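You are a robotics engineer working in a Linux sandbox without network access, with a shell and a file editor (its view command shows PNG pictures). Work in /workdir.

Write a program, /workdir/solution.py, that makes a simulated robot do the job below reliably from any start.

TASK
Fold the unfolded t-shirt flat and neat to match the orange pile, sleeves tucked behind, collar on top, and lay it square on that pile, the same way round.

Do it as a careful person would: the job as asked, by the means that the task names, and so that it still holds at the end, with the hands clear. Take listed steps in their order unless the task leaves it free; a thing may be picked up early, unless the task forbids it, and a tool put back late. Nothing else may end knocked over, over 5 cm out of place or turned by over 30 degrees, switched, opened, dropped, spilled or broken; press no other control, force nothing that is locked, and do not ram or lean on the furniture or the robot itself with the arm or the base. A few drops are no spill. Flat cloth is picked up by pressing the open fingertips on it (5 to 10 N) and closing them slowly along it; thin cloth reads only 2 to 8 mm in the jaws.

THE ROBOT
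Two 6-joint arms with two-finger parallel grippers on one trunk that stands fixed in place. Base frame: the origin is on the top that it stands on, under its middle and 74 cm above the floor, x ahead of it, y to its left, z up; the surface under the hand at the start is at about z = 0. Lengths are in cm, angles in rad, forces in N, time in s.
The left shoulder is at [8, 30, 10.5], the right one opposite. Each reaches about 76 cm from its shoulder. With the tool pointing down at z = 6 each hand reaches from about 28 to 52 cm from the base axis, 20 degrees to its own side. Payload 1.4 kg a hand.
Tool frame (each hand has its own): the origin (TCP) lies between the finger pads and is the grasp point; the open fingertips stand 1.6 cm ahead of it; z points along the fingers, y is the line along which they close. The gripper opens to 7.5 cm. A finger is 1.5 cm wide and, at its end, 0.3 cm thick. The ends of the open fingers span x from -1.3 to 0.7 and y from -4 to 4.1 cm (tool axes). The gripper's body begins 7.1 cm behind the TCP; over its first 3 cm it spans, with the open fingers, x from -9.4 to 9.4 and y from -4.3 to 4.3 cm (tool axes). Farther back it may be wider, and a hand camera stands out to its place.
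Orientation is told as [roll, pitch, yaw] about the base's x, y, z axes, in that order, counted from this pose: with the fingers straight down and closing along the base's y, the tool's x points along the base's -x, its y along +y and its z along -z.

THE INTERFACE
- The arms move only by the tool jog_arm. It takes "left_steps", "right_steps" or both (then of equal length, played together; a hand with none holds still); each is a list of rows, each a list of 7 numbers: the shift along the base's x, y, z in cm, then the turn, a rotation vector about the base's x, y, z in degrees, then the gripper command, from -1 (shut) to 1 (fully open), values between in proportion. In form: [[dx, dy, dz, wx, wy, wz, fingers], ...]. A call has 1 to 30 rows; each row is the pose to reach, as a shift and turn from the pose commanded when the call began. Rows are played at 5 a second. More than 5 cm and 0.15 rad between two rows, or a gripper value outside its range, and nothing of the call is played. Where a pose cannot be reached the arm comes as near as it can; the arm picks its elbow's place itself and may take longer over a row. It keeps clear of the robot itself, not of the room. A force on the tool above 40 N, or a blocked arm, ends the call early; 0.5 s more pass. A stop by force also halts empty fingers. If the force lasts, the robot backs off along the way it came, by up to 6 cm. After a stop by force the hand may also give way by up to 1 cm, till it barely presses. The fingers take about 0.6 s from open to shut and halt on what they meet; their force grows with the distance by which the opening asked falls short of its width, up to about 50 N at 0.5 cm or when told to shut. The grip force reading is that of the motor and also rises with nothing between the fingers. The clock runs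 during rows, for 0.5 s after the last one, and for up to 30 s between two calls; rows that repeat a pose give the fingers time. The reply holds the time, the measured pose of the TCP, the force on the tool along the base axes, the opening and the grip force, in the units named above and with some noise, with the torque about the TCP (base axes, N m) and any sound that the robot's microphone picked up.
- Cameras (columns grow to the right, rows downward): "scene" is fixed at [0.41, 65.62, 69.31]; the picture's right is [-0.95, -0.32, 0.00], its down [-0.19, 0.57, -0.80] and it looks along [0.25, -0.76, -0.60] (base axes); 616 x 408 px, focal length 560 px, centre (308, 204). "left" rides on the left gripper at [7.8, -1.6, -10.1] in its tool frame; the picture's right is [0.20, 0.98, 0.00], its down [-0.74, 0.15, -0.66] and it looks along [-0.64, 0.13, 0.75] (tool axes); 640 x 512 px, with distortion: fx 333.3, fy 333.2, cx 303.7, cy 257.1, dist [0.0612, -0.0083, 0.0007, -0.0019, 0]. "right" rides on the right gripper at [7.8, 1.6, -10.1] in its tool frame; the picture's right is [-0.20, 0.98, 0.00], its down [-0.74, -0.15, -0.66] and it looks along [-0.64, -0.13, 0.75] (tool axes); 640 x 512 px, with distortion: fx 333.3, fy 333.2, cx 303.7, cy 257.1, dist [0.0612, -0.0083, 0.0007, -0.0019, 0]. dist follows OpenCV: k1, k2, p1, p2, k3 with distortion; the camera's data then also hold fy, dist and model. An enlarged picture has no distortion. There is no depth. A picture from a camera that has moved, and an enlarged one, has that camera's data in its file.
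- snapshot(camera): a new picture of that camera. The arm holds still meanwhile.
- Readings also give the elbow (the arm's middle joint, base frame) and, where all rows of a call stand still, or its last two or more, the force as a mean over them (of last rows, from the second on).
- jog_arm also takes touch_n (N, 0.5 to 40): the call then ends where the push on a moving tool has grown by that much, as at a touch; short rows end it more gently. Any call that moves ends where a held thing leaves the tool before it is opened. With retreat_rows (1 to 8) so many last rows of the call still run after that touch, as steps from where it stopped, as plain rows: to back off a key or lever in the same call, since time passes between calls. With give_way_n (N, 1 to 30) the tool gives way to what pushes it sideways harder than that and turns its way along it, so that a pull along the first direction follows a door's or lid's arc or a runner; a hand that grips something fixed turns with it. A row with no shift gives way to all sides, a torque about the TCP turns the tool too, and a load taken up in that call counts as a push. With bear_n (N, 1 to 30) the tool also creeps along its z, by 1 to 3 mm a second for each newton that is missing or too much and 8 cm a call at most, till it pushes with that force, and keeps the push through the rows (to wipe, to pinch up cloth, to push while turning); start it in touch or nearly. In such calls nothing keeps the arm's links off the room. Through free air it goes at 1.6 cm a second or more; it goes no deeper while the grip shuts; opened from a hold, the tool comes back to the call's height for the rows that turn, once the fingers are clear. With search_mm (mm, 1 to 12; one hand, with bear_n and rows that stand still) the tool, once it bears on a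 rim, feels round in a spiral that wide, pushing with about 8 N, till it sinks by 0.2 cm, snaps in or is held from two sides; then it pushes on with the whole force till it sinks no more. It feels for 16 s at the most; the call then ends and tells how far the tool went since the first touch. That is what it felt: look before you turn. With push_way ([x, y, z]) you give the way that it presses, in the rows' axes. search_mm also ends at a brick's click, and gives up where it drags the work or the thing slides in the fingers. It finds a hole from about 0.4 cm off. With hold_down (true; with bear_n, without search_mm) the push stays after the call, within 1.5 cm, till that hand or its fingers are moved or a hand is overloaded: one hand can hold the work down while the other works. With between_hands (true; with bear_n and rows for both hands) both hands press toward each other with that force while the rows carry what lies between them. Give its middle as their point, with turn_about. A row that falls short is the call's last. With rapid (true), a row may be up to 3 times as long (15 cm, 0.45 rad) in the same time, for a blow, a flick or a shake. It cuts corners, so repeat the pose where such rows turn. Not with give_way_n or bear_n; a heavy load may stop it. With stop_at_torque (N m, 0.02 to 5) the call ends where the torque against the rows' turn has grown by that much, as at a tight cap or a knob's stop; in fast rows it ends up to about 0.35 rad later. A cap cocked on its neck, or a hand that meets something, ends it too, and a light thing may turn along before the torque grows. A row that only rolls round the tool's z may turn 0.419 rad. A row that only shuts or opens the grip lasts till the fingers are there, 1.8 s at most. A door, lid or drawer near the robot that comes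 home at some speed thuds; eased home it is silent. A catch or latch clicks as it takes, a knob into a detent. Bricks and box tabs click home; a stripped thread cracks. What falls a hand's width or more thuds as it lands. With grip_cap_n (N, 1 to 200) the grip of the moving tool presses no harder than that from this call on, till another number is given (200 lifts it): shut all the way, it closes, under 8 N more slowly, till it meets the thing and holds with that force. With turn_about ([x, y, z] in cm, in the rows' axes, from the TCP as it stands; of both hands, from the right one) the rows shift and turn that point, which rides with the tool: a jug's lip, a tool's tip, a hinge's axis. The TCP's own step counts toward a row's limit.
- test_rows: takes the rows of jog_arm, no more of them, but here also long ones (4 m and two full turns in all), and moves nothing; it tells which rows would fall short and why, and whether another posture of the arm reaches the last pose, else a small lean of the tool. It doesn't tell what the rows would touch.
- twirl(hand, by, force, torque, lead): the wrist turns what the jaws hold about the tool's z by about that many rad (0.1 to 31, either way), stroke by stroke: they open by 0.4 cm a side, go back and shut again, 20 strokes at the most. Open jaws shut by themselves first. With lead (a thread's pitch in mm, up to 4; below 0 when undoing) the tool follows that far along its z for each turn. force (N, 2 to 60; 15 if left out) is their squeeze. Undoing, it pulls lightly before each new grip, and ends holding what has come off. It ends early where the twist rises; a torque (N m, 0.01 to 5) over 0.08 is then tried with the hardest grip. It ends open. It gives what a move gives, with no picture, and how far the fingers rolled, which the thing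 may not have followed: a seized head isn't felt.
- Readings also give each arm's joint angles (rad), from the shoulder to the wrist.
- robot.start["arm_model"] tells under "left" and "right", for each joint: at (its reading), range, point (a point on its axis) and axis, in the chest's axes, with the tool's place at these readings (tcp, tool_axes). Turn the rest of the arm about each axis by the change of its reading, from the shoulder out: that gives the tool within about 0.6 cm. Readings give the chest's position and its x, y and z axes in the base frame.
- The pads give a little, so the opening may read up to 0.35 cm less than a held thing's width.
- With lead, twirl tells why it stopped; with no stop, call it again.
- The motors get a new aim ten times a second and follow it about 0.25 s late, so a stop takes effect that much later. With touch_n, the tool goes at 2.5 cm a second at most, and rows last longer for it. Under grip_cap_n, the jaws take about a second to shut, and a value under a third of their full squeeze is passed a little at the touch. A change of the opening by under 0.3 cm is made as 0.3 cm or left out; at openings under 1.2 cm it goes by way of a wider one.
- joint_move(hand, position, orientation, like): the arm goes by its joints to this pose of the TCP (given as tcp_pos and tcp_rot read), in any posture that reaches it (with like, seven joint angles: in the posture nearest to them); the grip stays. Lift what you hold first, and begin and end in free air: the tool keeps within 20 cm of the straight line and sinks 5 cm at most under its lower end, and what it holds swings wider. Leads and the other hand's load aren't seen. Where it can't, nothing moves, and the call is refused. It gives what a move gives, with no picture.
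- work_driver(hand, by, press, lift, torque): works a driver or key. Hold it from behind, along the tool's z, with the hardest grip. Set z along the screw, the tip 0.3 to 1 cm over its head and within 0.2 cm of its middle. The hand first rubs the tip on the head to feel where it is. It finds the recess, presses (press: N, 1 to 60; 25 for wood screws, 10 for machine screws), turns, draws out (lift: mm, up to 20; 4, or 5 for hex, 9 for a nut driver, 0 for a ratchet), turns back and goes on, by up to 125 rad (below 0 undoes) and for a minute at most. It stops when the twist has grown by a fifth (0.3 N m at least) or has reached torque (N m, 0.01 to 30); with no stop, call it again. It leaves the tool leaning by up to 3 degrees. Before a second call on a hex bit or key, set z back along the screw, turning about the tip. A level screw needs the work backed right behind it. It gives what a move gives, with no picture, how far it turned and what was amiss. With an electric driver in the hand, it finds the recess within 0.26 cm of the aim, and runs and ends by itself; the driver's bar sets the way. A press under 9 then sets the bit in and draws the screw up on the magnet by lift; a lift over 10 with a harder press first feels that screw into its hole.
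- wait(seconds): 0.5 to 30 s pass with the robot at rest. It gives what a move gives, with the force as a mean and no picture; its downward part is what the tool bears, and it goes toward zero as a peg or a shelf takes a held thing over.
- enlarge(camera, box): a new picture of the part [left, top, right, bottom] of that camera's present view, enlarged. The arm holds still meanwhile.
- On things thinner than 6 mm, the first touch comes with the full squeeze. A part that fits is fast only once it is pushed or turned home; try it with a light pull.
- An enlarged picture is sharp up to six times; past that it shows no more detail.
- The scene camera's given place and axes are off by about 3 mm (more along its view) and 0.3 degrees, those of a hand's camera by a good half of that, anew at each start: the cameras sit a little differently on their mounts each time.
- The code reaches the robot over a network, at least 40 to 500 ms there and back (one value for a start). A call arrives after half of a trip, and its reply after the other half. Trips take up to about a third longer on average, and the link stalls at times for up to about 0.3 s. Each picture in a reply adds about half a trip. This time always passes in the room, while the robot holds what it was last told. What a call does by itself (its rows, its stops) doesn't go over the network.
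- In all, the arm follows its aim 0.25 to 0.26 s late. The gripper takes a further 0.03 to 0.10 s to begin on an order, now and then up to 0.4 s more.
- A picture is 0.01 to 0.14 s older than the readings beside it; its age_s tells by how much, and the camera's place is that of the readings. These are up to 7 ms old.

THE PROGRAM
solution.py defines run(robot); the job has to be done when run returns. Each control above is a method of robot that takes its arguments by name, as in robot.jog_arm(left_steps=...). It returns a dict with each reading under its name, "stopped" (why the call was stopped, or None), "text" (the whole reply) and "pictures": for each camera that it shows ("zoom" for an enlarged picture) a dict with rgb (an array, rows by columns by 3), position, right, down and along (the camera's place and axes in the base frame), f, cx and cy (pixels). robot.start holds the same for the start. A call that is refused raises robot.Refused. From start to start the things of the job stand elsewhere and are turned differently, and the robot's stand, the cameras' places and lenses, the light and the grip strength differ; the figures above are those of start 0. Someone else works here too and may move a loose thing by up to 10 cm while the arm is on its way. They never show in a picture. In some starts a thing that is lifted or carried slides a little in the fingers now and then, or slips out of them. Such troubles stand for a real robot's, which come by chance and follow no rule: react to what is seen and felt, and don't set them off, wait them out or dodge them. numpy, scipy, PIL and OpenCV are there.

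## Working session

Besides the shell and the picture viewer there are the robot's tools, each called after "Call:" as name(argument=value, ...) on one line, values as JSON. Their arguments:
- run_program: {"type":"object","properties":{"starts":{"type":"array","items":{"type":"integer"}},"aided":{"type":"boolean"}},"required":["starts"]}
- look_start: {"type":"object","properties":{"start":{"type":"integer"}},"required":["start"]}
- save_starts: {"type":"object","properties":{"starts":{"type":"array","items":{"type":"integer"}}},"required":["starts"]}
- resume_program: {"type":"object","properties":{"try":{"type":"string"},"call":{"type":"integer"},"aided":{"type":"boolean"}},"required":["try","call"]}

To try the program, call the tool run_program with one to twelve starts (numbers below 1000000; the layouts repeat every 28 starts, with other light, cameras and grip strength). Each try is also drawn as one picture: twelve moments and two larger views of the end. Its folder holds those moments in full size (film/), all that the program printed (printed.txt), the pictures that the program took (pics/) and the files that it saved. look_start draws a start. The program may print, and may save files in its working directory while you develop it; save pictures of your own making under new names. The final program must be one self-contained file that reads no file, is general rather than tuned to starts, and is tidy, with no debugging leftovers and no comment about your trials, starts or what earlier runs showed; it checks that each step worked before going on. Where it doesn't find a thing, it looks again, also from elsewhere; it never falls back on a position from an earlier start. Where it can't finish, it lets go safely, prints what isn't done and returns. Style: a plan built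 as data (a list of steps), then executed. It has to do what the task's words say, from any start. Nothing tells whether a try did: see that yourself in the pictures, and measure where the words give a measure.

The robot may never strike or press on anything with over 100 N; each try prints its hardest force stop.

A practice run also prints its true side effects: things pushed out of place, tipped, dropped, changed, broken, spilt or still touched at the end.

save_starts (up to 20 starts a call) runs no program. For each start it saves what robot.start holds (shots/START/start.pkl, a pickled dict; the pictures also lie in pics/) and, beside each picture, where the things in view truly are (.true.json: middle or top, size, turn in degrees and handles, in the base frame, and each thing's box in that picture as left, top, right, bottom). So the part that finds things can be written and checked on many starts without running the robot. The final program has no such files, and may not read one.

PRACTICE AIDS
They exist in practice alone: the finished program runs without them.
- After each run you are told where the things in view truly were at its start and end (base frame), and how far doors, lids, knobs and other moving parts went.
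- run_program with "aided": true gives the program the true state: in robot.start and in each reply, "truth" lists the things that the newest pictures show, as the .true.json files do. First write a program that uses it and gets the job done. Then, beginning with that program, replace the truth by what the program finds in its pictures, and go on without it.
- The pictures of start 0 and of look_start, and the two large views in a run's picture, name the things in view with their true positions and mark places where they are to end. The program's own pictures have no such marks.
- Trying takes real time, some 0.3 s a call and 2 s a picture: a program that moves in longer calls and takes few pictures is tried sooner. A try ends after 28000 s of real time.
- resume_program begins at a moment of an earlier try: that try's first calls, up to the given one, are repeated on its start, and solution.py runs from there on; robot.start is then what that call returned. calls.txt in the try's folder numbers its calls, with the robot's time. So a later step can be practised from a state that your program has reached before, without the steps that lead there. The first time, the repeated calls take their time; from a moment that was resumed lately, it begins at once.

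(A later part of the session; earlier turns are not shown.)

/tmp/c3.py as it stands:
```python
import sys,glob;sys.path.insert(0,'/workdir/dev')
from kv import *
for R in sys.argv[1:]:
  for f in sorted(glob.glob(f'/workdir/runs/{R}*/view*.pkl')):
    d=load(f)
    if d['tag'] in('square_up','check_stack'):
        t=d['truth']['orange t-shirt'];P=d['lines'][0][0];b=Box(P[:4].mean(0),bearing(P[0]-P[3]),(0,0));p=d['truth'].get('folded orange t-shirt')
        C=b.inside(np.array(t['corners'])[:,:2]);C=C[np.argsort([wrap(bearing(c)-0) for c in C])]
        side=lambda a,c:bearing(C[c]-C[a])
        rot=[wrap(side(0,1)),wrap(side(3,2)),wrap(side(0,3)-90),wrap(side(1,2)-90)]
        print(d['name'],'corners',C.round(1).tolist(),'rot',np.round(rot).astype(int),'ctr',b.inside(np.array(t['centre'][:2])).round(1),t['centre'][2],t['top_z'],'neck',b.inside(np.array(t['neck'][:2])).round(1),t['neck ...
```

Call:
run_program(starts=[140,141,142,143,144,145,146,147,148,149,153,156], aided=true)

```text
start 140: the program ran to its end; ended at 779 s after 270 calls; force stops 0; side effects: none; picture: runs/058_start140/film.png
truly, at the start (base frame, cm): orange t-shirt middle [20.2, 0.0, 3.9], its own corners (two of the hem, then the upper outer ends) [[22.7, 4.9, 0.5], [21.7, -1.6, 0.6], [21.6, -8.6, 0.5], [16.6, 7.1, 0.5]], the middle of its top edge [20.4, -5.5, 4.5], 17% lying open; red napkin middle [43.3, -31.1, 2.0], its own corners [[35.5, -36.4, 2.3], [51.3, -37.0, 0.7], [51.2, -24.7, 0.5], [35.8, -24.8, 1.0]], 24% lying open; napkin tub middle [43.3, -24.5, 3.0], turned -90.0 degrees; green napkin middle [43.4, -17.8, 2.0], its own corners [[36.3, -26.6, 0.6], [50.9, -25.8, 0.6], [51.2, -12.2, 0.7], [35.4, -12.8, 0.5]], 27% lying open; laundry tub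 middle [20.7, 0.0, 3.5], turned -95.0 degrees
truly, at the end (base frame, cm): orange t-shirt middle [43.9, 29.8, 1.3], its own corners (two of the hem, then the upper outer ends) [[42.2, 28.0, 4.1], [42.9, 55.3, 2.5], [44.6, 24.5, 1.8], [49.7, 7.1, 0.8]], the middle of its top edge [42.5, 19.3, 0.6], 46% lying open; red napkin middle [43.3, -31.1, 2.0], its own corners [[35.5, -36.4, 2.3], [51.3, -37.0, 0.7], [51.2, -24.7, 0.5], [35.8, -24.8, 1.0]], 24% lying open; napkin tub middle [43.3, -24.5, 3.0], turned -90.0 degrees; green napkin middle [43.4, -17.8, 2.0], its own corners [[36.3, -26.6, 0.6], [50.9, -25.8, 0.6], [51.2, -12.2, 0.7], [35.4, -12.8, 0.5]], 27% lying open; laundry tub middle [18.3, -0.1, 3.5], turned -88.0 degrees
370 s, lay it flat, face down: the pinch caught nothing
703 s, check that it lies square on the pile: the shirt on the pile is wrong in its place
cut

start 141: the program ran to its end; ended at 774 s after 274 calls; force stops 0; side effects: none; picture: runs/058_start141/film.png
truly, at the start (base frame, cm): orange t-shirt middle [21.1, -11.1, 3.9], its own corners (two of the hem, then the upper outer ends) [[24.1, -6.5, 0.5], [22.4, -12.8, 0.6], [21.4, -19.7, 0.5], [18.4, -3.6, 0.5]], the middle of its top edge [20.5, -16.6, 4.5], 17% lying open; green napkin middle [43.4, -27.8, 2.0], its own corners [[36.3, -36.6, 0.6], [50.9, -35.8, 0.6], [51.2, -22.2, 0.7], [35.4, -22.8, 0.5]], 27% lying open; napkin tub middle [43.3, -34.5, 3.0], turned -90.0 degrees; red napkin middle [43.3, -41.1, 2.0], its own corners [[35.5, -46.4, 2.3], [51.3, -47.0, 0.7], [51.2, -34.7, 0.5], [35.8, -34.8, 1.0]], 24% lying open; laundry tub middle [21.6, -11.1, 3.5], turned -102.0 degrees
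truly, at the end (base frame, cm): orange t-shirt middle [43.2, 33.3, 1.4], its own corners (two of the hem, then the upper outer ends) [[43.0, 60.3, 1.6], [52.0, 34.7, 1.0], [35.0, 10.2, 0.4], [42.9, 31.2, 1.9]], the middle of its top edge [42.3, 23.2, 0.2], 40% lying open; napkin tub middle [43.3, -34.5, 3.0], turned -90.0 degrees; red napkin middle [43.3, -41.1, 2.0], its own corners [[35.5, -46.4, 2.3], [51.3, -47.0, 0.7], [51.2, -34.7, 0.5], [35.8, -34.8, 1.0]], 24% lying open; green napkin middle [43.4, -27.8, 2.0], its own corners [[36.3, -36.6, 0.6], [50.9, -35.8, 0.6], [51.2, -22.2, 0.7], [35.4, -22.8, 0.5]], 27% lying open; laundry tub middle [21.6, -11.1, 3.5], turned -102.0 degrees; folded orange t-shirt middle [18.8, 63.7, 3.1], turned -92.0 degrees; folded orange t-shirt middle [19.8, 63.8, 1.0], turned -95.0 degrees
368 s, lay it flat, face down: the shirt does not lie open and face down
692 s, check that it lies square on the pile: the shirt on the pile is wrong in its place
cut

start 142: the program ran to its end; ended at 854 s after 291 calls; force stops 0; side effects: none; picture: runs/058_start142/film.png
truly, at the start (base frame, cm): orange t-shirt middle [21.1, -25.0, 3.9], its own corners (two of the hem, then the upper outer ends) [[23.8, -20.2, 0.5], [22.6, -26.6, 0.6], [22.3, -33.6, 0.5], [17.8, -17.8, 0.5]], the middle of its top edge [21.2, -30.5, 4.5], 17% lying open; green napkin middle [43.4, -37.8, 2.0], its own corners [[36.3, -46.6, 0.6], [50.9, -45.8, 0.6], [51.2, -32.2, 0.7], [35.4, -32.8, 0.5]], 27% lying open; napkin tub middle [43.3, -44.5, 3.0], turned -90.0 degrees; laundry tub middle [21.7, -25.0, 3.5], turned -96.0 degrees; red napkin middle [43.3, -51.1, 2.0], its own corners [[35.5, -56.4, 2.3], [51.3, -57.0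, 0.7], [51.2, -44.7, 0.5], [35.8, -44.8, 1.0]], 24% lying open; folded orange t-shirt middle [18.6, 51.6, 3.1], turned -93.0 degrees; folded orange t-shirt middle [19.6, 51.6, 1.0], turned -96.0 degrees; towel tub middle [43.3, 67.5, 3.0], turned -90.0 degrees; blue tea towel middle [43.7, 67.7, 2.0], its own corners [[51.2, 58.5, 1.2], [47.4, 78.1, 0.5], [35.8, 77.5, 2.2], [35.4, 58.4, 4.4]], 25% lying open
truly, at the end (base frame, cm): orange t-shirt middle [18.4, 51.6, 5.4], its own corners (two of the hem, then the upper outer ends) [[26.2, 53.2, 5.2], [27.9, 48.1, 5.0], [18.6, 55.9, 5.1], [19.5, 47.6, 5.8]], the middle of its top edge [29.9, 52.6, 4.2], 27% lying open; folded orange t-shirt middle [18.6, 51.6, 3.1], turned -93.0 degrees; folded orange t-shirt middle [19.6, 51.6, 1.0], turned -96.0 degrees; green napkin middle [43.4, -37.8, 2.0], its own corners [[36.3, -46.6, 0.6], [50.9, -45.8, 0.6], [51.2, -32.2, 0.7], [35.4, -32.8, 0.5]], 27% lying open; laundry tub middle [21.7, -25.0, 3.5], turned -96.0 degrees; napkin tub middle [43.3, -44.5, 3.0], turned -90.0 degrees; red napkin middle [43.3, -51.1, 2.0], its own corners [[35.5, -56.4, 2.3], [51.3, -57.0, 0.7], [51.2, -44.7, 0.5], [35.8, -44.8, 1.0]], 24% lying open; towel tub middle [43.3, 67.5, 3.0], turned -90.0 degrees; blue tea towel middle [43.7, 67.7, 2.0], its own corners [[51.2, 58.5, 1.2], [47.4, 78.1, 0.5], [35.8, 77.5, 2.2], [35.4, 58.4, 4.4]], 25% lying open
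364 s, lay it flat, face down: the pinch caught nothing
506 s, spread it by its ends: the shirt lies face up
The shirt lies on the pile of 21.5 by 17.9 cm; together they measure 22.0 by 19.8 cm, and 0.9 cm of the pile show at most.

start 143: the program ran to its end; ended at 1006 s after 319 calls; force stops 0; side effects: none; picture: runs/058_start143/film.png
truly, at the start (base frame, cm): orange t-shirt middle [18.7, -3.0, 3.9], its own corners (two of the hem, then the upper outer ends) [[22.4, 1.0, 0.5], [19.7, -4.9, 0.6], [17.7, -11.6, 0.5], [17.1, 4.8, 0.5]], the middle of its top edge [17.3, -8.4, 4.5], 18% lying open; red napkin middle [43.3, -31.1, 2.0], its own corners [[35.5, -36.4, 2.3], [51.3, -37.0, 0.7], [51.2, -24.7, 0.5], [35.8, -24.8, 1.0]], 24% lying open; napkin tub middle [43.3, -24.5, 3.0], turned -90.0 degrees; green napkin middle [43.4, -17.8, 2.0], its own corners [[36.3, -26.6, 0.6], [50.9, -25.8, 0.6], [51.2, -12.2, 0.7], [35.4, -12.8, 0.5]], 27% lying open; laundry tub middle [19.2, -3.1, 3.5], turned -110.0 degrees
truly, at the end (base frame, cm): orange t-shirt middle [19.4, 61.8, 5.7], its own corners (two of the hem, then the upper outer ends) [[20.3, 69.7, 6.5], [26.4, 65.4, 5.0], [17.4, 55.4, 6.1], [21.8, 58.0, 6.8]], the middle of its top edge [30.9, 61.1, 4.6], 26% lying open; red napkin middle [43.3, -31.1, 2.0], its own corners [[35.5, -36.4, 2.3], [51.3, -37.0, 0.7], [51.2, -24.7, 0.5], [35.8, -24.8, 1.0]], 24% lying open; napkin tub middle [43.3, -24.5, 3.0], turned -90.0 degrees; green napkin middle [43.4, -17.8, 2.0], its own corners [[36.3, -26.6, 0.6], [50.9, -25.8, 0.6], [51.2, -12.2, 0.7], [35.3, -12.8, 0.5]], 27% lying open; folded orange t-shirt middle [21.8, 61.5, 3.1], turned -83.0 degrees; laundry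 tub middle [19.2, -3.1, 3.5], turned -110.0 degrees
284 s, spread it by its ends: the shirt did not fall open
455 s, spread it by its ends: the shirt did not fall open
601 s, spread it by its ends: the shirt lies face up
1002 s, check that it lies square on the pile: the shirt on the pile is wrong in its place
cut

start 144: the program ran to its end; ended at 781 s after 238 calls; force stops 0; side effects: none; picture: runs/058_start144/film.png
truly, at the start (base frame, cm): orange t-shirt middle [20.9, -3.5, 3.9], its own corners (two of the hem, then the upper outer ends) [[24.1, 1.0, 0.5], [22.1, -5.3, 0.6], [20.9, -12.2, 0.5], [18.4, 4.1, 0.5]], the middle of its top edge [20.2, -9.0, 4.5], 17% lying open; red napkin middle [43.3, -31.1, 2.0], its own corners [[35.5, -36.4, 2.3], [51.3, -37.0, 0.7], [51.2, -24.7, 0.5], [35.8, -24.8, 1.0]], 24% lying open; napkin tub middle [43.3, -24.5, 3.0], turned -90.0 degrees; green napkin middle [43.4, -17.8, 2.0], its own corners [[36.3, -26.6, 0.6], [50.9, -25.8, 0.6], [51.2, -12.2, 0.7], [35.4, -12.8, 0.5]], 27% lying open; laundry tub middle [21.4, -3.5, 3.5], turned -104.0 degrees
truly, at the end (base frame, cm): orange t-shirt middle [34.9, 33.8, 0.9], its own corners (two of the hem, then the upper outer ends) [[61.9, 37.0, 1.1], [42.7, 13.0, 0.9], [19.5, 16.4, 0.5], [33.6, 53.3, 0.1]], the middle of its top edge [27.5, 39.7, 0.2], 77% lying open; red napkin middle [43.3, -31.1, 2.0], its own corners [[35.5, -36.4, 2.3], [51.3, -37.0, 0.7], [51.2, -24.7, 0.5], [35.8, -24.8, 1.0]], 24% lying open; napkin tub middle [43.3, -24.5, 3.0], turned -90.0 degrees; green napkin middle [43.4, -17.8, 2.0], its own corners [[36.3, -26.6, 0.6], [50.9, -25.8, 0.6], [51.2, -12.2, 0.7], [35.4, -12.8, 0.5]], 27% lying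 open; laundry tub middle [21.4, -3.5, 3.5], turned -104.0 degrees
294 s, spread it by its ends: the shirt lies face up
458 s, spread it by its ends: the shirt lies face up
777 s, lay it flat, face down: the shirt does not lie open and face down
cut

start 145: the program ran to its end; ended at 496 s after 176 calls; force stops 0; side effects: none; picture: runs/058_start145/film.png
truly, at the start (base frame, cm): orange t-shirt middle [21.3, -21.5, 3.9], its own corners (two of the hem, then the upper outer ends) [[23.2, -16.3, 0.5], [22.9, -22.9, 0.6], [23.6, -29.8, 0.5], [17.0, -14.8, 0.5]], the middle of its top edge [22.0, -26.9, 4.5], 17% lying open; green napkin middle [43.4, -37.8, 2.0], its own corners [[36.3, -46.6, 0.6], [50.9, -45.8, 0.6], [51.2, -32.2, 0.7], [35.4, -32.8, 0.5]], 27% lying open; napkin tub middle [43.3, -44.5, 3.0], turned -90.0 degrees; folded orange t-shirt middle [26.3, 40.1, 3.1], turned -86.0 degrees; folded orange t-shirt middle [27.5, 40.7, 1.0], turned -89.0 degrees; laundry tub middle [21.8, -21.4, 3.5], turned -89.0 degrees; red napkin middle [43.3, -51.1, 2.0], its own corners [[35.5, -56.4, 2.3], [51.3, -57.0, 0.7], [51.2, -44.7, 0.5], [35.8, -44.8, 1.0]], 24% lying open; towel tub middle [43.3, 67.5, 3.0], turned -90.0 degrees; blue tea towel middle [43.7, 67.7, 2.0], its own corners [[51.2, 58.5, 1.2], [47.4, 78.1, 0.5], [35.8, 77.5, 2.2], [35.4, 58.4, 4.4]], 25% lying open
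truly, at the end (base frame, cm): orange t-shirt middle [25.9, 38.8, 5.6], its own corners (two of the hem, then the upper outer ends) [[32.8, 40.3, 5.0], [31.8, 39.7, 5.4], [24.9, 33.4, 5.2], [27.8, 36.0, 5.6]], the middle of its top edge [36.8, 42.6, 4.3], 27% lying open; folded orange t-shirt middle [25.9, 40.3, 3.1], turned -86.0 degrees; folded orange t-shirt middle [27.5, 40.7, 1.0], turned -89.0 degrees; green napkin middle [43.4, -37.8, 2.0], its own corners [[36.3, -46.6, 0.6], [50.9, -45.8, 0.6], [51.2, -32.2, 0.7], [35.4, -32.8, 0.5]], 27% lying open; napkin tub middle [43.3, -44.5, 3.0], turned -90.0 degrees; laundry tub middle [21.8, -21.4, 3.5], turned -89.0 degrees; red napkin middle [43.3, -51.1, 2.0], its own corners [[35.5, -56.4, 2.3], [51.3, -57.0, 0.7], [51.2, -44.7, 0.5], [35.8, -44.8, 1.0]], 24% lying open; towel tub middle [43.3, 67.5, 3.0], turned -90.0 degrees; blue tea towel middle [43.7, 67.7, 2.0], its own corners [[51.2, 58.5, 1.2], [47.4, 78.1, 0.5], [35.8, 77.5, 2.2], [35.4, 58.4, 4.4]], 25% lying open
The shirt lies on the pile of 20.6 by 17.7 cm; together they measure 21.7 by 19.9 cm, and 1.9 cm of the pile show at most.

start 146: the program ran to its end; ended at 839 s after 281 calls; force stops 0; side effects: none; picture: runs/058_start146/film.png
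truly, at the start (base frame, cm): orange t-shirt middle [20.3, -3.6, 3.9], its own corners (two of the hem, then the upper outer ends) [[21.1, 1.9, 0.5], [22.2, -4.6, 0.6], [24.3, -11.2, 0.5], [14.6, 2.0, 0.5]], the middle of its top edge [22.2, -8.7, 4.5], 17% lying open; red napkin middle [43.3, -31.1, 2.0], its own corners [[35.5, -36.4, 2.3], [51.3, -37.0, 0.7], [51.2, -24.7, 0.5], [35.8, -24.8, 1.0]], 24% lying open; napkin tub middle [43.3, -24.5, 3.0], turned -90.0 degrees; green napkin middle [43.4, -17.8, 2.0], its own corners [[36.3, -26.6, 0.6], [50.9, -25.8, 0.6], [51.2, -12.2, 0.7], [35.4, -12.8, 0.5]], 27% lying open; laundry tub middle [20.8, -3.4, 3.5], turned -76.0 degrees
truly, at the end (base frame, cm): orange t-shirt middle [18.4, 71.8, 5.5], its own corners (two of the hem, then the upper outer ends) [[26.0, 74.0, 5.0], [24.6, 70.9, 5.2], [19.5, 74.3, 5.0], [20.1, 67.6, 6.1]], the middle of its top edge [30.4, 74.0, 4.3], 26% lying open; red napkin middle [43.3, -31.1, 2.0], its own corners [[35.5, -36.4, 2.3], [51.3, -37.0, 0.7], [51.2, -24.7, 0.5], [35.8, -24.8, 1.0]], 24% lying open; napkin tub middle [43.3, -24.5, 3.0], turned -90.0 degrees; green napkin middle [43.4, -17.8, 2.0], its own corners [[36.3, -26.6, 0.6], [50.9, -25.8, 0.6], [51.2, -12.2, 0.7], [35.4, -12.8, 0.5]], 27% lying open; towel tub middle [43.3, 87.5, 3.0], turned -90.0 degrees; blue tea towel middle [43.7, 87.7, 2.0], its own corners [[51.2, 78.5, 1.2], [47.4, 98.1, 0.5], [35.8, 97.5, 2.2], [35.4, 78.4, 4.4]], 25% lying open; laundry tub middle [20.8, -3.4, 3.5], turned -76.0 degrees
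371 s, lay it flat, face down: the shirt does not lie open and face down
The shirt lies on the pile of 21.1 by 17.6 cm; together they measure 22.8 by 17.3 cm, and 0.1 cm of the pile show at most.

start 147: the program ran to its end; ended at 768 s after 222 calls; force stops 0; side effects: none; picture: runs/058_start147/film.png
truly, at the start (base frame, cm): orange t-shirt middle [23.1, -17.2, 3.9], its own corners (two of the hem, then the upper outer ends) [[25.7, -12.3, 0.5], [24.6, -18.8, 0.6], [24.3, -25.8, 0.5], [19.7, -10.0, 0.5]], the middle of its top edge [23.2, -22.7, 4.5], 17% lying open; green napkin middle [43.4, -27.8, 2.0], its own corners [[36.3, -36.6, 0.6], [50.9, -35.8, 0.6], [51.2, -22.2, 0.7], [35.4, -22.8, 0.5]], 27% lying open; napkin tub middle [43.3, -34.5, 3.0], turned -90.0 degrees; red napkin middle [43.3, -41.1, 2.0], its own corners [[35.5, -46.4, 2.3], [51.3, -47.0, 0.7], [51.2, -34.7, 0.5], [35.8, -34.8, 1.0]], 24% lying open; laundry tub middle [23.6, -17.1, 3.5], turned -96.0 degrees; folded orange t-shirt middle [21.9, 50.7, 3.1], turned -72.0 degrees; folded orange t-shirt middle [22.9, 51.8, 1.0], turned -75.0 degrees
truly, at the end (base frame, cm): orange t-shirt middle [20.6, 48.7, 5.5], its own corners (two of the hem, then the upper outer ends) [[27.9, 52.9, 5.0], [28.8, 50.3, 5.1], [21.1, 41.2, 5.6], [23.1, 45.2, 6.0]], the middle of its top edge [32.3, 48.8, 4.4], 25% lying open; napkin tub middle [43.3, -34.5, 3.0], turned -90.0 degrees; red napkin middle [43.3, -41.1, 2.0], its own corners [[35.5, -46.4, 2.3], [51.3, -47.0, 0.7], [51.2, -34.7, 0.5], [35.8, -34.8, 1.0]], 24% lying open; green napkin middle [43.4, -27.8, 2.0], its own corners [[36.3, -36.6, 0.6], [50.9, -35.8, 0.6], [51.2, -22.2, 0.7], [35.4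, -22.8, 0.5]], 27% lying open; laundry tub middle [23.6, -17.1, 3.5], turned -96.0 degrees; folded orange t-shirt middle [21.9, 50.7, 3.1], turned -72.0 degrees; folded orange t-shirt middle [22.9, 51.8, 1.0], turned -75.0 degrees
228 s, spread it by its ends: the place to pinch is out of reach
351 s, spread it by its ends: the shirt did not fall open
763 s, check that it lies square on the pile: the shirt on the pile is wrong in its place
cut

start 148: the program ran to its end; ended at 857 s after 275 calls; force stops 0; side effects: none; picture: runs/058_start148/film.png
truly, at the start (base frame, cm): orange t-shirt middle [19.2, -1.1, 3.9], its own corners (two of the hem, then the upper outer ends) [[20.5, 4.3, 0.5], [21.1, -2.2, 0.6], [22.6, -9.0, 0.5], [14.1, 5.0, 0.5]], the middle of its top edge [20.7, -6.4, 4.5], 17% lying open; red napkin middle [43.3, -31.1, 2.0], its own corners [[35.5, -36.4, 2.3], [51.3, -37.0, 0.7], [51.2, -24.7, 0.5], [35.8, -24.8, 1.0]], 24% lying open; napkin tub middle [43.3, -24.5, 3.0], turned -90.0 degrees; green napkin middle [43.4, -17.8, 2.0], its own corners [[36.3, -26.6, 0.6], [50.9, -25.8, 0.6], [51.2, -12.2, 0.7], [35.4, -12.8, 0.5]], 27% lying open; laundry tub middle [19.7, -0.9, 3.5], turned -81.0 degrees
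truly, at the end (base frame, cm): orange t-shirt middle [14.7, 74.5, 5.6], its own corners (two of the hem, then the upper outer ends) [[22.4, 77.8, 5.9], [22.2, 73.7, 5.3], [16.8, 71.4, 5.1], [14.6, 70.6, 6.1]], the middle of its top edge [25.6, 73.7, 4.5], 25% lying open; red napkin middle [43.3, -31.1, 2.0], its own corners [[35.5, -36.4, 2.3], [51.3, -37.0, 0.7], [51.2, -24.7, 0.5], [35.8, -24.8, 1.0]], 24% lying open; napkin tub middle [43.3, -24.5, 3.0], turned -90.0 degrees; green napkin middle [43.4, -17.8, 2.0], its own corners [[36.3, -26.6, 0.6], [50.9, -25.8, 0.6], [51.2, -12.2, 0.7], [35.4, -12.8, 0.5]], 27% lying open; laundry tub middle [19.7, -0.9, 3.5], turned -81.0 degrees; folded orange t-shirt middle [16.7, 75.2, 3.1], turned -86.0 degrees
471 s, lay it flat, face down: the shirt does not lie open and face down
853 s, check that it lies square on the pile: the shirt on the pile is wrong in its place
cut

start 149: the program ran to its end; ended at 991 s after 330 calls; force stops 0; side effects: none; picture: runs/058_start149/film.png
truly, at the start (base frame, cm): orange t-shirt middle [20.4, -12.6, 3.9], its own corners (two of the hem, then the upper outer ends) [[22.9, -7.7, 0.5], [21.9, -14.1, 0.6], [21.8, -21.1, 0.5], [16.8, -5.5, 0.5]], the middle of its top edge [20.6, -18.1, 4.5], 17% lying open; green napkin middle [43.4, -27.8, 2.0], its own corners [[36.3, -36.6, 0.6], [50.9, -35.8, 0.6], [51.2, -22.2, 0.7], [35.4, -22.8, 0.5]], 27% lying open; napkin tub middle [43.3, -34.5, 3.0], turned -90.0 degrees; red napkin middle [43.3, -41.1, 2.0], its own corners [[35.5, -46.4, 2.3], [51.3, -47.0, 0.7], [51.2, -34.7, 0.5], [35.8, -34.8, 1.0]], 24% lying open; laundry tub middle [20.9, -12.5, 3.5], turned -95.0 degrees; folded orange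 t-shirt middle [19.4, 52.8, 3.1], turned -104.0 degrees; folded orange t-shirt middle [20.4, 52.7, 1.0], turned -107.0 degrees
truly, at the end (base frame, cm): orange t-shirt middle [17.8, 53.3, 5.6], its own corners (two of the hem, then the upper outer ends) [[25.6, 54.5, 5.3], [26.2, 52.5, 5.3], [19.7, 52.0, 5.0], [16.8, 49.5, 6.2]], the middle of its top edge [27.6, 48.9, 5.1], 24% lying open; napkin tub middle [43.3, -34.5, 3.0], turned -90.0 degrees; red napkin middle [43.3, -41.1, 2.0], its own corners [[35.5, -46.4, 2.3], [51.3, -47.0, 0.7], [51.2, -34.7, 0.5], [35.8, -34.8, 1.0]], 24% lying open; green napkin middle [43.4, -27.8, 2.0], its own corners [[36.3, -36.6, 0.6], [50.9, -35.8, 0.6], [51.2, -22.2, 0.7], [35.4, -22.8, 0.5]], 27% lying open; folded orange t-shirt middle [19.0, 53.3, 3.1], turned -104.0 degrees; laundry tub middle [20.9, -12.5, 3.5], turned -95.0 degrees; folded orange t-shirt middle [20.3, 52.8, 1.0], turned -107.0 degrees
225 s, spread it by its ends: the shirt did not fall open
324 s, spread it by its ends: the shirt did not fall open
466 s, spread it by its ends: the shirt did not fall open
610 s, spread it by its ends: the shirt did not fall open
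The shirt lies on the pile of 21.9 by 17.9 cm; together they measure 22.2 by 17.8 cm, and 0.0 cm of the pile show at most.

start 153: the program ran to its end; ended at 514 s after 178 calls; force stops 0; side effects: none; picture: runs/058_start153/film.png
truly, at the start (base frame, cm): orange t-shirt middle [20.8, -27.0, 3.9], its own corners (two of the hem, then the upper outer ends) [[22.7, -21.8, 0.5], [22.5, -28.4, 0.6], [23.2, -35.3, 0.5], [16.4, -20.4, 0.5]], the middle of its top edge [21.7, -32.4, 4.5], 17% lying open; green napkin middle [43.4, -37.8, 2.0], its own corners [[36.3, -46.6, 0.6], [50.9, -45.8, 0.6], [51.2, -32.2, 0.7], [35.4, -32.8, 0.5]], 27% lying open; napkin tub middle [43.3, -44.5, 3.0], turned -90.0 degrees; laundry tub middle [21.3, -26.9, 3.5], turned -88.0 degrees; red napkin middle [43.3, -51.1, 2.0], its own corners [[35.5, -56.4, 2.3], [51.3, -57.0, 0.7], [51.2, -44.7, 0.5], [35.8, -44.8, 1.0]], 24% lying open; towel tub middle [43.3, 67.5, 3.0], turned -90.0 degrees; blue tea towel middle [43.7, 67.7, 2.0], its own corners [[51.2, 58.5, 1.2], [47.4, 78.1, 0.5], [35.8, 77.5, 2.2], [35.4, 58.4, 4.4]], 25% lying open
truly, at the end (base frame, cm): orange t-shirt middle [18.7, 51.7, 5.5], its own corners (two of the hem, then the upper outer ends) [[26.8, 53.1, 5.6], [26.7, 51.1, 5.2], [21.1, 54.9, 5.5], [21.3, 47.1, 5.8]], the middle of its top edge [29.8, 54.3, 4.3], 26% lying open; green napkin middle [43.4, -37.8, 2.0], its own corners [[36.3, -46.6, 0.6], [50.9, -45.8, 0.6], [51.2, -32.2, 0.7], [35.4, -32.8, 0.5]], 27% lying open; laundry tub middle [21.3, -26.9, 3.5], turned -88.0 degrees; napkin tub middle [43.3, -44.5, 3.0], turned -90.0 degrees; red napkin middle [43.3, -51.1, 2.0], its own corners [[35.5, -56.4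, 2.3], [51.3, -57.0, 0.7], [51.2, -44.7, 0.5], [35.8, -44.8, 1.0]], 24% lying open; folded orange t-shirt middle [18.6, 51.3, 3.1], turned -85.0 degrees; folded orange t-shirt middle [20.1, 51.8, 1.0], turned -89.0 degrees; blue tea towel middle [43.7, 67.7, 2.0], its own corners [[51.2, 58.5, 1.2], [47.4, 78.1, 0.5], [35.8, 77.5, 2.2], [35.4, 58.4, 4.4]], 25% lying open; towel tub middle [43.3, 67.5, 3.0], turned -90.0 degrees
The shirt lies on the pile of 21.4 by 18.3 cm; together they measure 21.8 by 18.9 cm, and 1.5 cm of the pile show at most.

start 156: the program ran to its end; ended at 832 s after 275 calls; force stops 0; side effects: none; picture: runs/058_start156/film.png
truly, at the start (base frame, cm): orange t-shirt middle [22.8, -19.7, 3.9], its own corners (two of the hem, then the upper outer ends) [[24.3, -14.4, 0.5], [24.5, -20.9, 0.6], [25.7, -27.8, 0.5], [18.0, -13.3, 0.5]], the middle of its top edge [23.9, -25.0, 4.5], 17% lying open; green napkin middle [43.4, -37.8, 2.0], its own corners [[36.3, -46.6, 0.6], [50.9, -45.8, 0.6], [51.2, -32.2, 0.7], [35.4, -32.8, 0.5]], 27% lying open; napkin tub middle [43.3, -44.5, 3.0], turned -90.0 degrees; folded orange t-shirt middle [26.0, 42.2, 3.1], turned -93.0 degrees; folded orange t-shirt middle [27.0, 42.2, 1.0], turned -96.0 degrees; laundry tub middle [23.3, -19.5, 3.5], turned -84.0 degrees; red napkin middle [43.3, -51.1, 2.0], its own corners [[35.5, -56.4, 2.3], [51.3, -57.0, 0.7], [51.2, -44.7, 0.5], [35.8, -44.8, 1.0]], 24% lying open; towel tub middle [43.3, 67.5, 3.0], turned -90.0 degrees; blue tea towel middle [43.7, 67.7, 2.0], its own corners [[51.2, 58.5, 1.2], [47.4, 78.1, 0.5], [35.8, 77.5, 2.2], [35.4, 58.4, 4.4]], 25% lying open
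truly, at the end (base frame, cm): orange t-shirt middle [23.6, 40.9, 5.5], its own corners (two of the hem, then the upper outer ends) [[30.2, 44.1, 5.1], [27.6, 41.6, 4.8], [26.0, 37.8, 5.1], [23.9, 37.7, 6.0]], the middle of its top edge [35.8, 40.6, 4.3], 28% lying open; green napkin middle [43.4, -37.8, 2.0], its own corners [[36.3, -46.6, 0.6], [50.9, -45.8, 0.6], [51.2, -32.2, 0.7], [35.4, -32.8, 0.5]], 27% lying open; napkin tub middle [43.3, -44.5, 3.0], turned -90.0 degrees; folded orange t-shirt middle [25.2, 43.3, 3.1], turned -96.0 degrees; laundry tub middle [23.3, -19.5, 3.5], turned -84.0 degrees; folded orange t-shirt middle [26.9, 42.4, 1.0], turned -96.0 degrees; red napkin middle [43.3, -51.1, 2.0], its own corners [[35.5, -56.4, 2.3], [51.3, -57.0, 0.7], [51.2, -44.7, 0.5], [35.8, -44.8, 1.0]], 24% lying open
460 s, lay it flat, face down: the shirt does not lie flat
828 s, check that it lies square on the pile: the shirt on the pile is wrong in its place
cut
```

```bash
cd /workdir; grep -E "   stack|WOULD|^TROUBLE" runs/058*/log.txt | sed -E 's/runs.058_start//; s/.log.txt//' | grep -vE "fall open|face up|open and face" | cut -c1-150; python /tmp/c3.py 058; python /tmp/a6.py 058
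```

```text
140:TROUBLE lay_flat Trouble('the pinch caught nothing') line ['pinch']
140:   stack [18.2 64.8] -10 [21.2 17.3] fill 0.96 print 36 [-2.5 -0.1] rel [0.1 0.3]
140:   stack [53.4 25.6] -7 [19.9 18.8] fill 0.93 print 30 [-0.8 -0.4] rel [ 40.9 -33. ]
140:   stack [18.7 65.6] -11 [22.9 18.8] fill 0.93 print 33 [-1.1  0.3] rel [0.4 1.2]
140:TROUBLE check_stack Trouble('the shirt on the pile is wrong in its place') line ['require', 'require']
140:   stack [17.3 65.4] -9 [21.2 17.7] fill 0.96 print 38 [-2.5  0. ] rel [-0.9  0.7]
141:   stack [18.7 63.5] -4 [21.5 17.6] fill 0.96 print 31 [-2.4  0. ] rel [0.3 0.4]
141:   stack [52.1 23.1] -9 [21.5 18.6] fill 0.91 print 30 [-1.4 -0.5] rel [ 35.  -38.7]
141:   stack [19.1 62.1] -3 [21.8 19.5] fill 0.93 print 32 [-1.8  1.1] rel [ 0.5 -1. ]
141:TROUBLE check_stack Trouble('the shirt on the pile is wrong in its place') line ['require', 'require']
141:   stack [18.6 63.6] -4 [21.  17.2] fill 0.96 print 31 [-2.2 -0.2] rel [-0.1  0.4]
142:TROUBLE lay_flat Trouble('the pinch caught nothing') line ['pinch']
142:   stack [18.7 51.4] -5 [21.5 17.9] fill 0.97 print 36 [-2.4  0.1] rel [ 0.1 -0.2]
142:   stack [49.4 15.2] -35 [20.7 18.9] fill 0.93 print 30 [-1.3  0.1] rel [ 32.9 -34. ]
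142:   stack [19.7 51.1] 3 [22.  19.8] fill 0.94 print 32 [-1.4  0.7] rel [1.  0.1]
143:   stack [22.4 61.5] 6 [20.9 17.6] fill 0.97 print 33 [-2.2  0.2] rel [ 0.6 -0.6]
143:   stack [50.8 27.7] -18 [20.7 18.6] fill 0.93 print 31 [-1.8 -1.6] rel [ 24.  -36.7]
143:   stack [22.6 62.4] 7 [23.1 18. ] fill 0.95 print 31 [-0.2 -1. ] rel [0.2 1.2]
143:   stack [21.2 62.5] 5 [21.7 18.3] fill 0.94 print 29 [-2.2 -0.7] rel [-1.1  1.5]
143:TROUBLE check_stack Trouble('the shirt on the pile is wrong in its place') line ['require', 'require']
145:   stack [26.1 39.5] 7 [20.6 17.7] fill 0.94 print 30 [-2.2  0.7] rel [ 0.  -0.3]
145:   stack [46.4  3.6] -41 [21.1 18. ] fill 0.89 print 31 [-0.9 -0.4] rel [ 15.4 -38. ]
145:   stack [26.7 39.3] 7 [21.7 19.9] fill 0.93 print 28 [-0.6 -0.1] rel [0.5 0. ]
146:   stack [18. 73.] 5 [21.1 17.6] fill 0.96 print 36 [-2.3  0.1] rel [-0.4  0.4]
146:   stack [53.2 25. ] -8 [20.8 17.2] fill 0.92 print 32 [ 0.3 -0.2] rel [ 30.5 -50.8]
146:   stack [19.  72.7] 7 [22.8 17.3] fill 0.95 print 31 [-1.2  1.1] rel [ 1. -0.]
147:TROUBLE spread Trouble('the place to pinch is out of reach') line ['stretch', 'pinch']
147:   stack [21.8 51. ] 16 [20.8 17.7] fill 0.97 print 32 [-2.2  0. ] rel [-0.1 -0.1]
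147:   stack [48.4 15. ] -24 [19.4 18. ] fill 0.91 print 31 [-1.3 -1.5] rel [ 14.6 -42. ]
147:   stack [21.8 50.5] 12 [21.3 19.4] fill 0.96 print 29 [-2.  -1.7] rel [-0.1 -0.2]
147:TROUBLE check_stack Trouble('the shirt on the pile is wrong in its place') line ['require', 'require']
148:   stack [17.3 74. ] 0 [21.  17.2] fill 0.97 print 38 [-2.6 -0.1] rel [-0.4  0.5]
148:   stack [54.2 26.3] -2 [20.2 18.8] fill 0.9 print 36 [-1.1 -1.5] rel [ 35.8 -48.2]
148:   stack [16.6 74.4] 0 [22.4 17.6] fill 0.96 print 31 [-0.6 -0.3] rel [-0.7  0.7]
148:   stack [15.7 75.2] -3 [21.5 17.5] fill 0.97 print 31 [-2.2 -0.4] rel [-1.5  1.6]
148:TROUBLE check_stack Trouble('the shirt on the pile is wrong in its place') line ['require', 'require']
149:   stack [19.  53.9] -16 [21.9 17.9] fill 0.97 print 37 [-2.7  0.1] rel [ 0.2 -0.2]
149:   stack [48.7 18.1] -25 [20.3 17.9] fill 0.94 print 34 [-1.3 -1.8] rel [ 37.7 -27.1]
149:   stack [19.  54.2] -15 [23.  18.5] fill 0.95 print 36 [-0.6 -1.8] rel [0.  0.6]
149:   stack [18.7 54.2] -15 [22.2 17.8] fill 0.97 print 29 [-3.2 -2. ] rel [-0.3  0.5]
153:   stack [17.4 51.6] 3 [21.4 18.3] fill 0.96 print 35 [-2.3 -0.1] rel [0.1 0. ]
153:   stack [47.4 15.3] -26 [21.3 17.4] fill 0.96 print 34 [-1.4  0.6] rel [ 27.6 -37.9]
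153:   stack [18.  51.7] 7 [21.8 18.9] fill 0.96 print 35 [-1.7  1.9] rel [0.5 0.3]
156:TROUBLE lay_flat Trouble('the shirt does not lie flat') line ['require', 'require']
156:   stack [26.8 43.1] -5 [21.5 17.6] fill 0.97 print 36 [-2.7  0.2] rel [-0.1  0.7]
156:   stack [46.3  3.1] -27 [21.3 17.6] fill 0.92 print 25 [-0.2 -2.5] rel [ 22.  -38.4]
156:   stack [26.4 42. ] -5 [23.1 19.9] fill 0.94 print 29 [-0.2 -1.9] rel [-0.3 -0.8]
156:TROUBLE check_stack Trouble('the shirt on the pile is wrong in its place') line ['require', 'require']
058/140:16 corners [[-8.5, -8.0], [11.7, -7.3], [7.9, 9.8], [-10.1, 9.5]] rot [ 2  1  5 12] ctr [-0.4  0.8] 5.5 8.5 neck [10.6  1.8] 4.3 pile [ 1.1 -0.1] 1.0 -2
058/141:17 corners [[-10.0, -9.3], [11.1, -9.4], [8.9, 8.4], [-10.0, 9.5]] rot [ 0 -3  0  7] ctr [-0.7 -0.6] 5.4 8.2 neck [10.   1.3] 4.5 pile [1.1 0.7] 1.0 -3
058/142:20 corners [[-8.3, -8.8], [12.7, -5.8], [8.0, 10.5], [-11.0, 8.5]] rot [ 8  6  9 16] ctr [-0.3  0.5] 5.4 7.9 neck [11.1  2.2] 4.2 pile [0.9 0.5] 1.0 -3
058/143:23 corners [[-7.9, -7.9], [11.7, -8.3], [9.7, 8.2], [-10.2, 9.1]] rot [-1 -3  8  7] ctr [0.2 0.3] 5.7 8.6 neck [11.4 -1.8] 4.4 pile [1.  0.7] 1.0 -3
058/143:24 corners [[-11.1, -7.3], [8.4, -7.5], [6.7, 8.9], [-13.5, 8.7]] rot [-1  1  8  6] ctr [-3.  1.] 5.7 8.5 neck [ 8.4 -1.1] 4.6 pile [1.  0.7] 1.0 -3
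058/145:12 corners [[-9.8, -7.4], [11.9, -6.6], [10.1, 9.2], [-9.6, 10.0]] rot [ 2 -2 -1  6] ctr [-0.3 -0.4] 5.6 8.3 neck [11.  2.] 4.3 pile [1.5 1.3] 1.0 -7
058/146:20 corners [[-9.2, -8.0], [13.1, -7.5], [11.0, 7.8], [-9.7, 8.4]] rot [ 1 -2  2  8] ctr [ 0.3 -0.9] 5.5 8.0 neck [12.4  0.1] 4.3 pile [2.4 0.2] 1.0 -3
058/147:16 corners [[-11.9, -7.8], [6.8, -11.3], [9.0, 5.1], [-8.9, 9.8]] rot [-11 -15 -10  -8] ctr [-1.8 -1.5] 5.5 8.0 neck [ 9.4 -4.9] 4.4 pile [1.3 0.7] 1.0 -2
058/148:19 corners [[-8.9, -7.8], [11.5, -7.5], [9.2, 9.2], [-9.5, 10.1]] rot [ 1 -3  2  8] ctr [-0.2  0.8] 5.6 8.6 neck [10.6  0.8] 4.3 pile [1.6 1. ] 1.0 -1
058/148:20 corners [[-12.3, -6.8], [8.2, -8.4], [7.9, 8.4], [-11.1, 10.6]] rot [-4 -6 -4  1] ctr [-2.6  0.9] 5.6 8.0 neck [ 8.3 -0.2] 4.5 pile [-0.6  1.5] 3.1 3
058/149:25 corners [[-8.5, -9.3], [13.1, -6.5], [10.2, 6.8], [-10.0, 7.5]] rot [ 7 -2  5 12] ctr [ 0.  -0.5] 5.6 8.3 neck [11.3 -1.9] 4.3 pile [ 1.6 -0.5] 1.0 -3
058/149:26 corners [[-9.5, -9.2], [10.2, -8.6], [7.2, 8.3], [-10.6, 7.3]] rot [ 2  3  4 10] ctr [-1.  -0.6] 5.6 8.0 neck [ 9.6 -2.4] 5.1 pile [ 1.6 -0.5] 1.0 -3
058/153:12 corners [[-8.1, -7.7], [12.6, -7.3], [9.8, 9.9], [-8.1, 9.1]] rot [1 2 0 9] ctr [1.3 0.3] 5.5 8.0 neck [12.5  2.2] 4.3 pile [2.7 0.3] 1.0 -3
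058/156:18 corners [[-11.8, -10.3], [9.9, -10.9], [9.4, 4.0], [-12.4, 8.2]] rot [ -2 -11   2   2] ctr [-3.  -2.1] 5.5 8.3 neck [ 9.2 -1.6] 4.3 pile [ 0.2 -0.4] 1.0 -2
40: .s24 sS47 => [4] no n0.86 sh0.38 sl0.09 1065
    => [5] OPEN n0.98 sh0.94 sl0.72 812
    FLAT HS50 => [9] OPEN n0.99 sh0.87 sl0.64 938
    FLAT .h34 hs49
41: .s24 sS47 => [4] no n0.79 sh0.35 sl0.09 1107
    => [5] OPEN n0.94 sh0.86 sl0.74 753
    FLAT FLAT HS50 => [10] OPEN n0.94 sh0.97 sl0.68 948
    FLAT sH32 HS51
42: .s25 sS46 => [4] no n0.85 sh0.42 sl0.08 1040
    => [5] OPEN n0.90 sh0.60 sl0.78 686
    FLAT .S43 SH51 => [10] OPEN/up n0.99 sh0.83 sl0.73 1136
    sh51 => [13] OPEN n0.99 sh0.93 sl0.66 921
    FLAT
43: .s23 sS45 => [4] no n0.75 sh0.60 sl0.06 1017
    => [5] no n0.84 sh0.21 sl0.51 713
    sS47 => [8] no n0.88 sh0.42 sl0.06 1043
    => [9] no n0.85 sh0.49 sl0.52 657
    .S44 SH51 => [13] OPEN/up n0.96 sh0.95 sl0.75 1057
    sh48 => [16] OPEN n0.97 sh0.94 sl0.70 929
    FLAT
44: .s23 sS42 SH49 => [5] OPEN/up n0.98 sh0.94 sl0.64 972
    .h42 hs50 => [9] OPEN/up n0.99 sh0.87 sl0.64 1095
    sS48 => [12] no/up n0.99 sh0.47 sl0.17 1243
    => [13] OPEN n0.98 sh0.81 sl0.74 808
    FLAT FLAT FLAT
45: .s29 sS47 => [4] no/up n0.94 sh0.44 sl0.01 1182
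    => [5] OPEN n0.90 sh0.86 sl0.79 827
    FLAT
46: .s25 sS43 Ss48 => [5] no n0.92 sh0.51 sl0.00 1177
    => [6] OPEN n0.99 sh0.80 sl0.69 901
    FLAT sS47 => [10] no n0.67 sh0.65 sl0.23 1103
    => [11] OPEN n0.99 sh0.83 sl0.59 905
    FLAT FLAT FLAT
47: .N27 .h45 .h45 hN45 => [6] no n0.87 sh0.56 sl0.12 754
    sh50 => [9] OPEN n0.95 sh0.86 sl0.67 1089
    FLAT
48: .s26 sS46 => [4] no n0.87 sh0.40 sl0.08 1029
    => [5] OPEN n0.97 sh0.97 sl0.71 751
    FLAT FLAT FLAT FLAT HS51 => [12] OPEN n0.99 sh0.92 sl0.65 1011
    FLAT
49: Ss28 sh49 => [4] no/up n0.96 sh0.32 sl0.17 642
    HS48 => [7] no n0.72 sh0.50 sl0.62 812
    .h40 h.48 => [11] no n0.97 sh0.27 sl0.16 741
    sS48 => [14] no n0.66 sh0.29 sl0.06 1036
    => [15] no n0.91 sh0.34 sl0.24 662
    sh50 => [18] OPEN n0.98 sh0.95 sl0.79 1128
    FLAT
53: ..29 sh49 => [4] OPEN n0.99 sh0.91 sl0.61 1048
    FLAT FLAT
56: .N26 .h46 => [4] OPEN n0.77 sh0.70 sl0.60 800
    FLAT FLAT FLAT FLAT HS48 => [11] OPEN n0.95 sh0.96 sl0.63 988
    FLAT
```

```bash
cd /workdir && A=$(grep -H "KEEP.*square_up" runs/058*/log.txt | sed -E 's/runs.058_start([0-9]+).log.txt: +KEEP ([0-9]+).*/058:\1:\2/'); echo $A; cat dev/kp.py; python dev/kp.py 4 380 $A
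```

```text
058:140:16 058:141:17 058:142:20 058:143:23 058:143:24 058:145:12 058:146:20 058:147:16 058:148:19 058:148:20 058:149:25 058:149:26 058:153:12 058:156:18
# kp.py cols width RUN:start:first-last ...  (bigger sheets, rotated upright, contrast raised)
import sys;sys.path.insert(0,'/workdir/dev')
from kv import *
I=[];N=[]
for a in sys.argv[3:]:
    r,s,k=a.split(':');ks=[]
    for part in k.split(','):
        lo,_,hi=part.partition('-');ks+=range(int(lo),int(hi or lo)+1)
    for i in ks:
        f=f'/workdir/runs/{r}_start{s}/view{i:02d}.pkl'
        try: d=load(f)
        except FileNotFoundError: continue
        c=GRID[d['mask']];m=(c.min(0)+c.max(0))/2;h=max((c.max(0)-c.min(0)).max()/2+2.5,17);x=np.clip(m[0],h-7.8,73.8-h)
        g=d['rgb'].astype(np.float32);g=g*200/np.percentile(g[d['mask']][:,0],90);d['rgb']=np.uint8((g+.8*(g-blur(g,1.2))).clip(0,255))
        I.append(draw(d,True,(x-h,x+h,m[1]-h,m[1]+h)));N.append(d['name'][4:]+' '+d['tag'])
W=int(sys.argv[2]);sheet([cv2.resize(i,(W,W),interpolation=cv2.INTER_CUBIC) for i in I],int(sys.argv[1]),W,labels=N)
```

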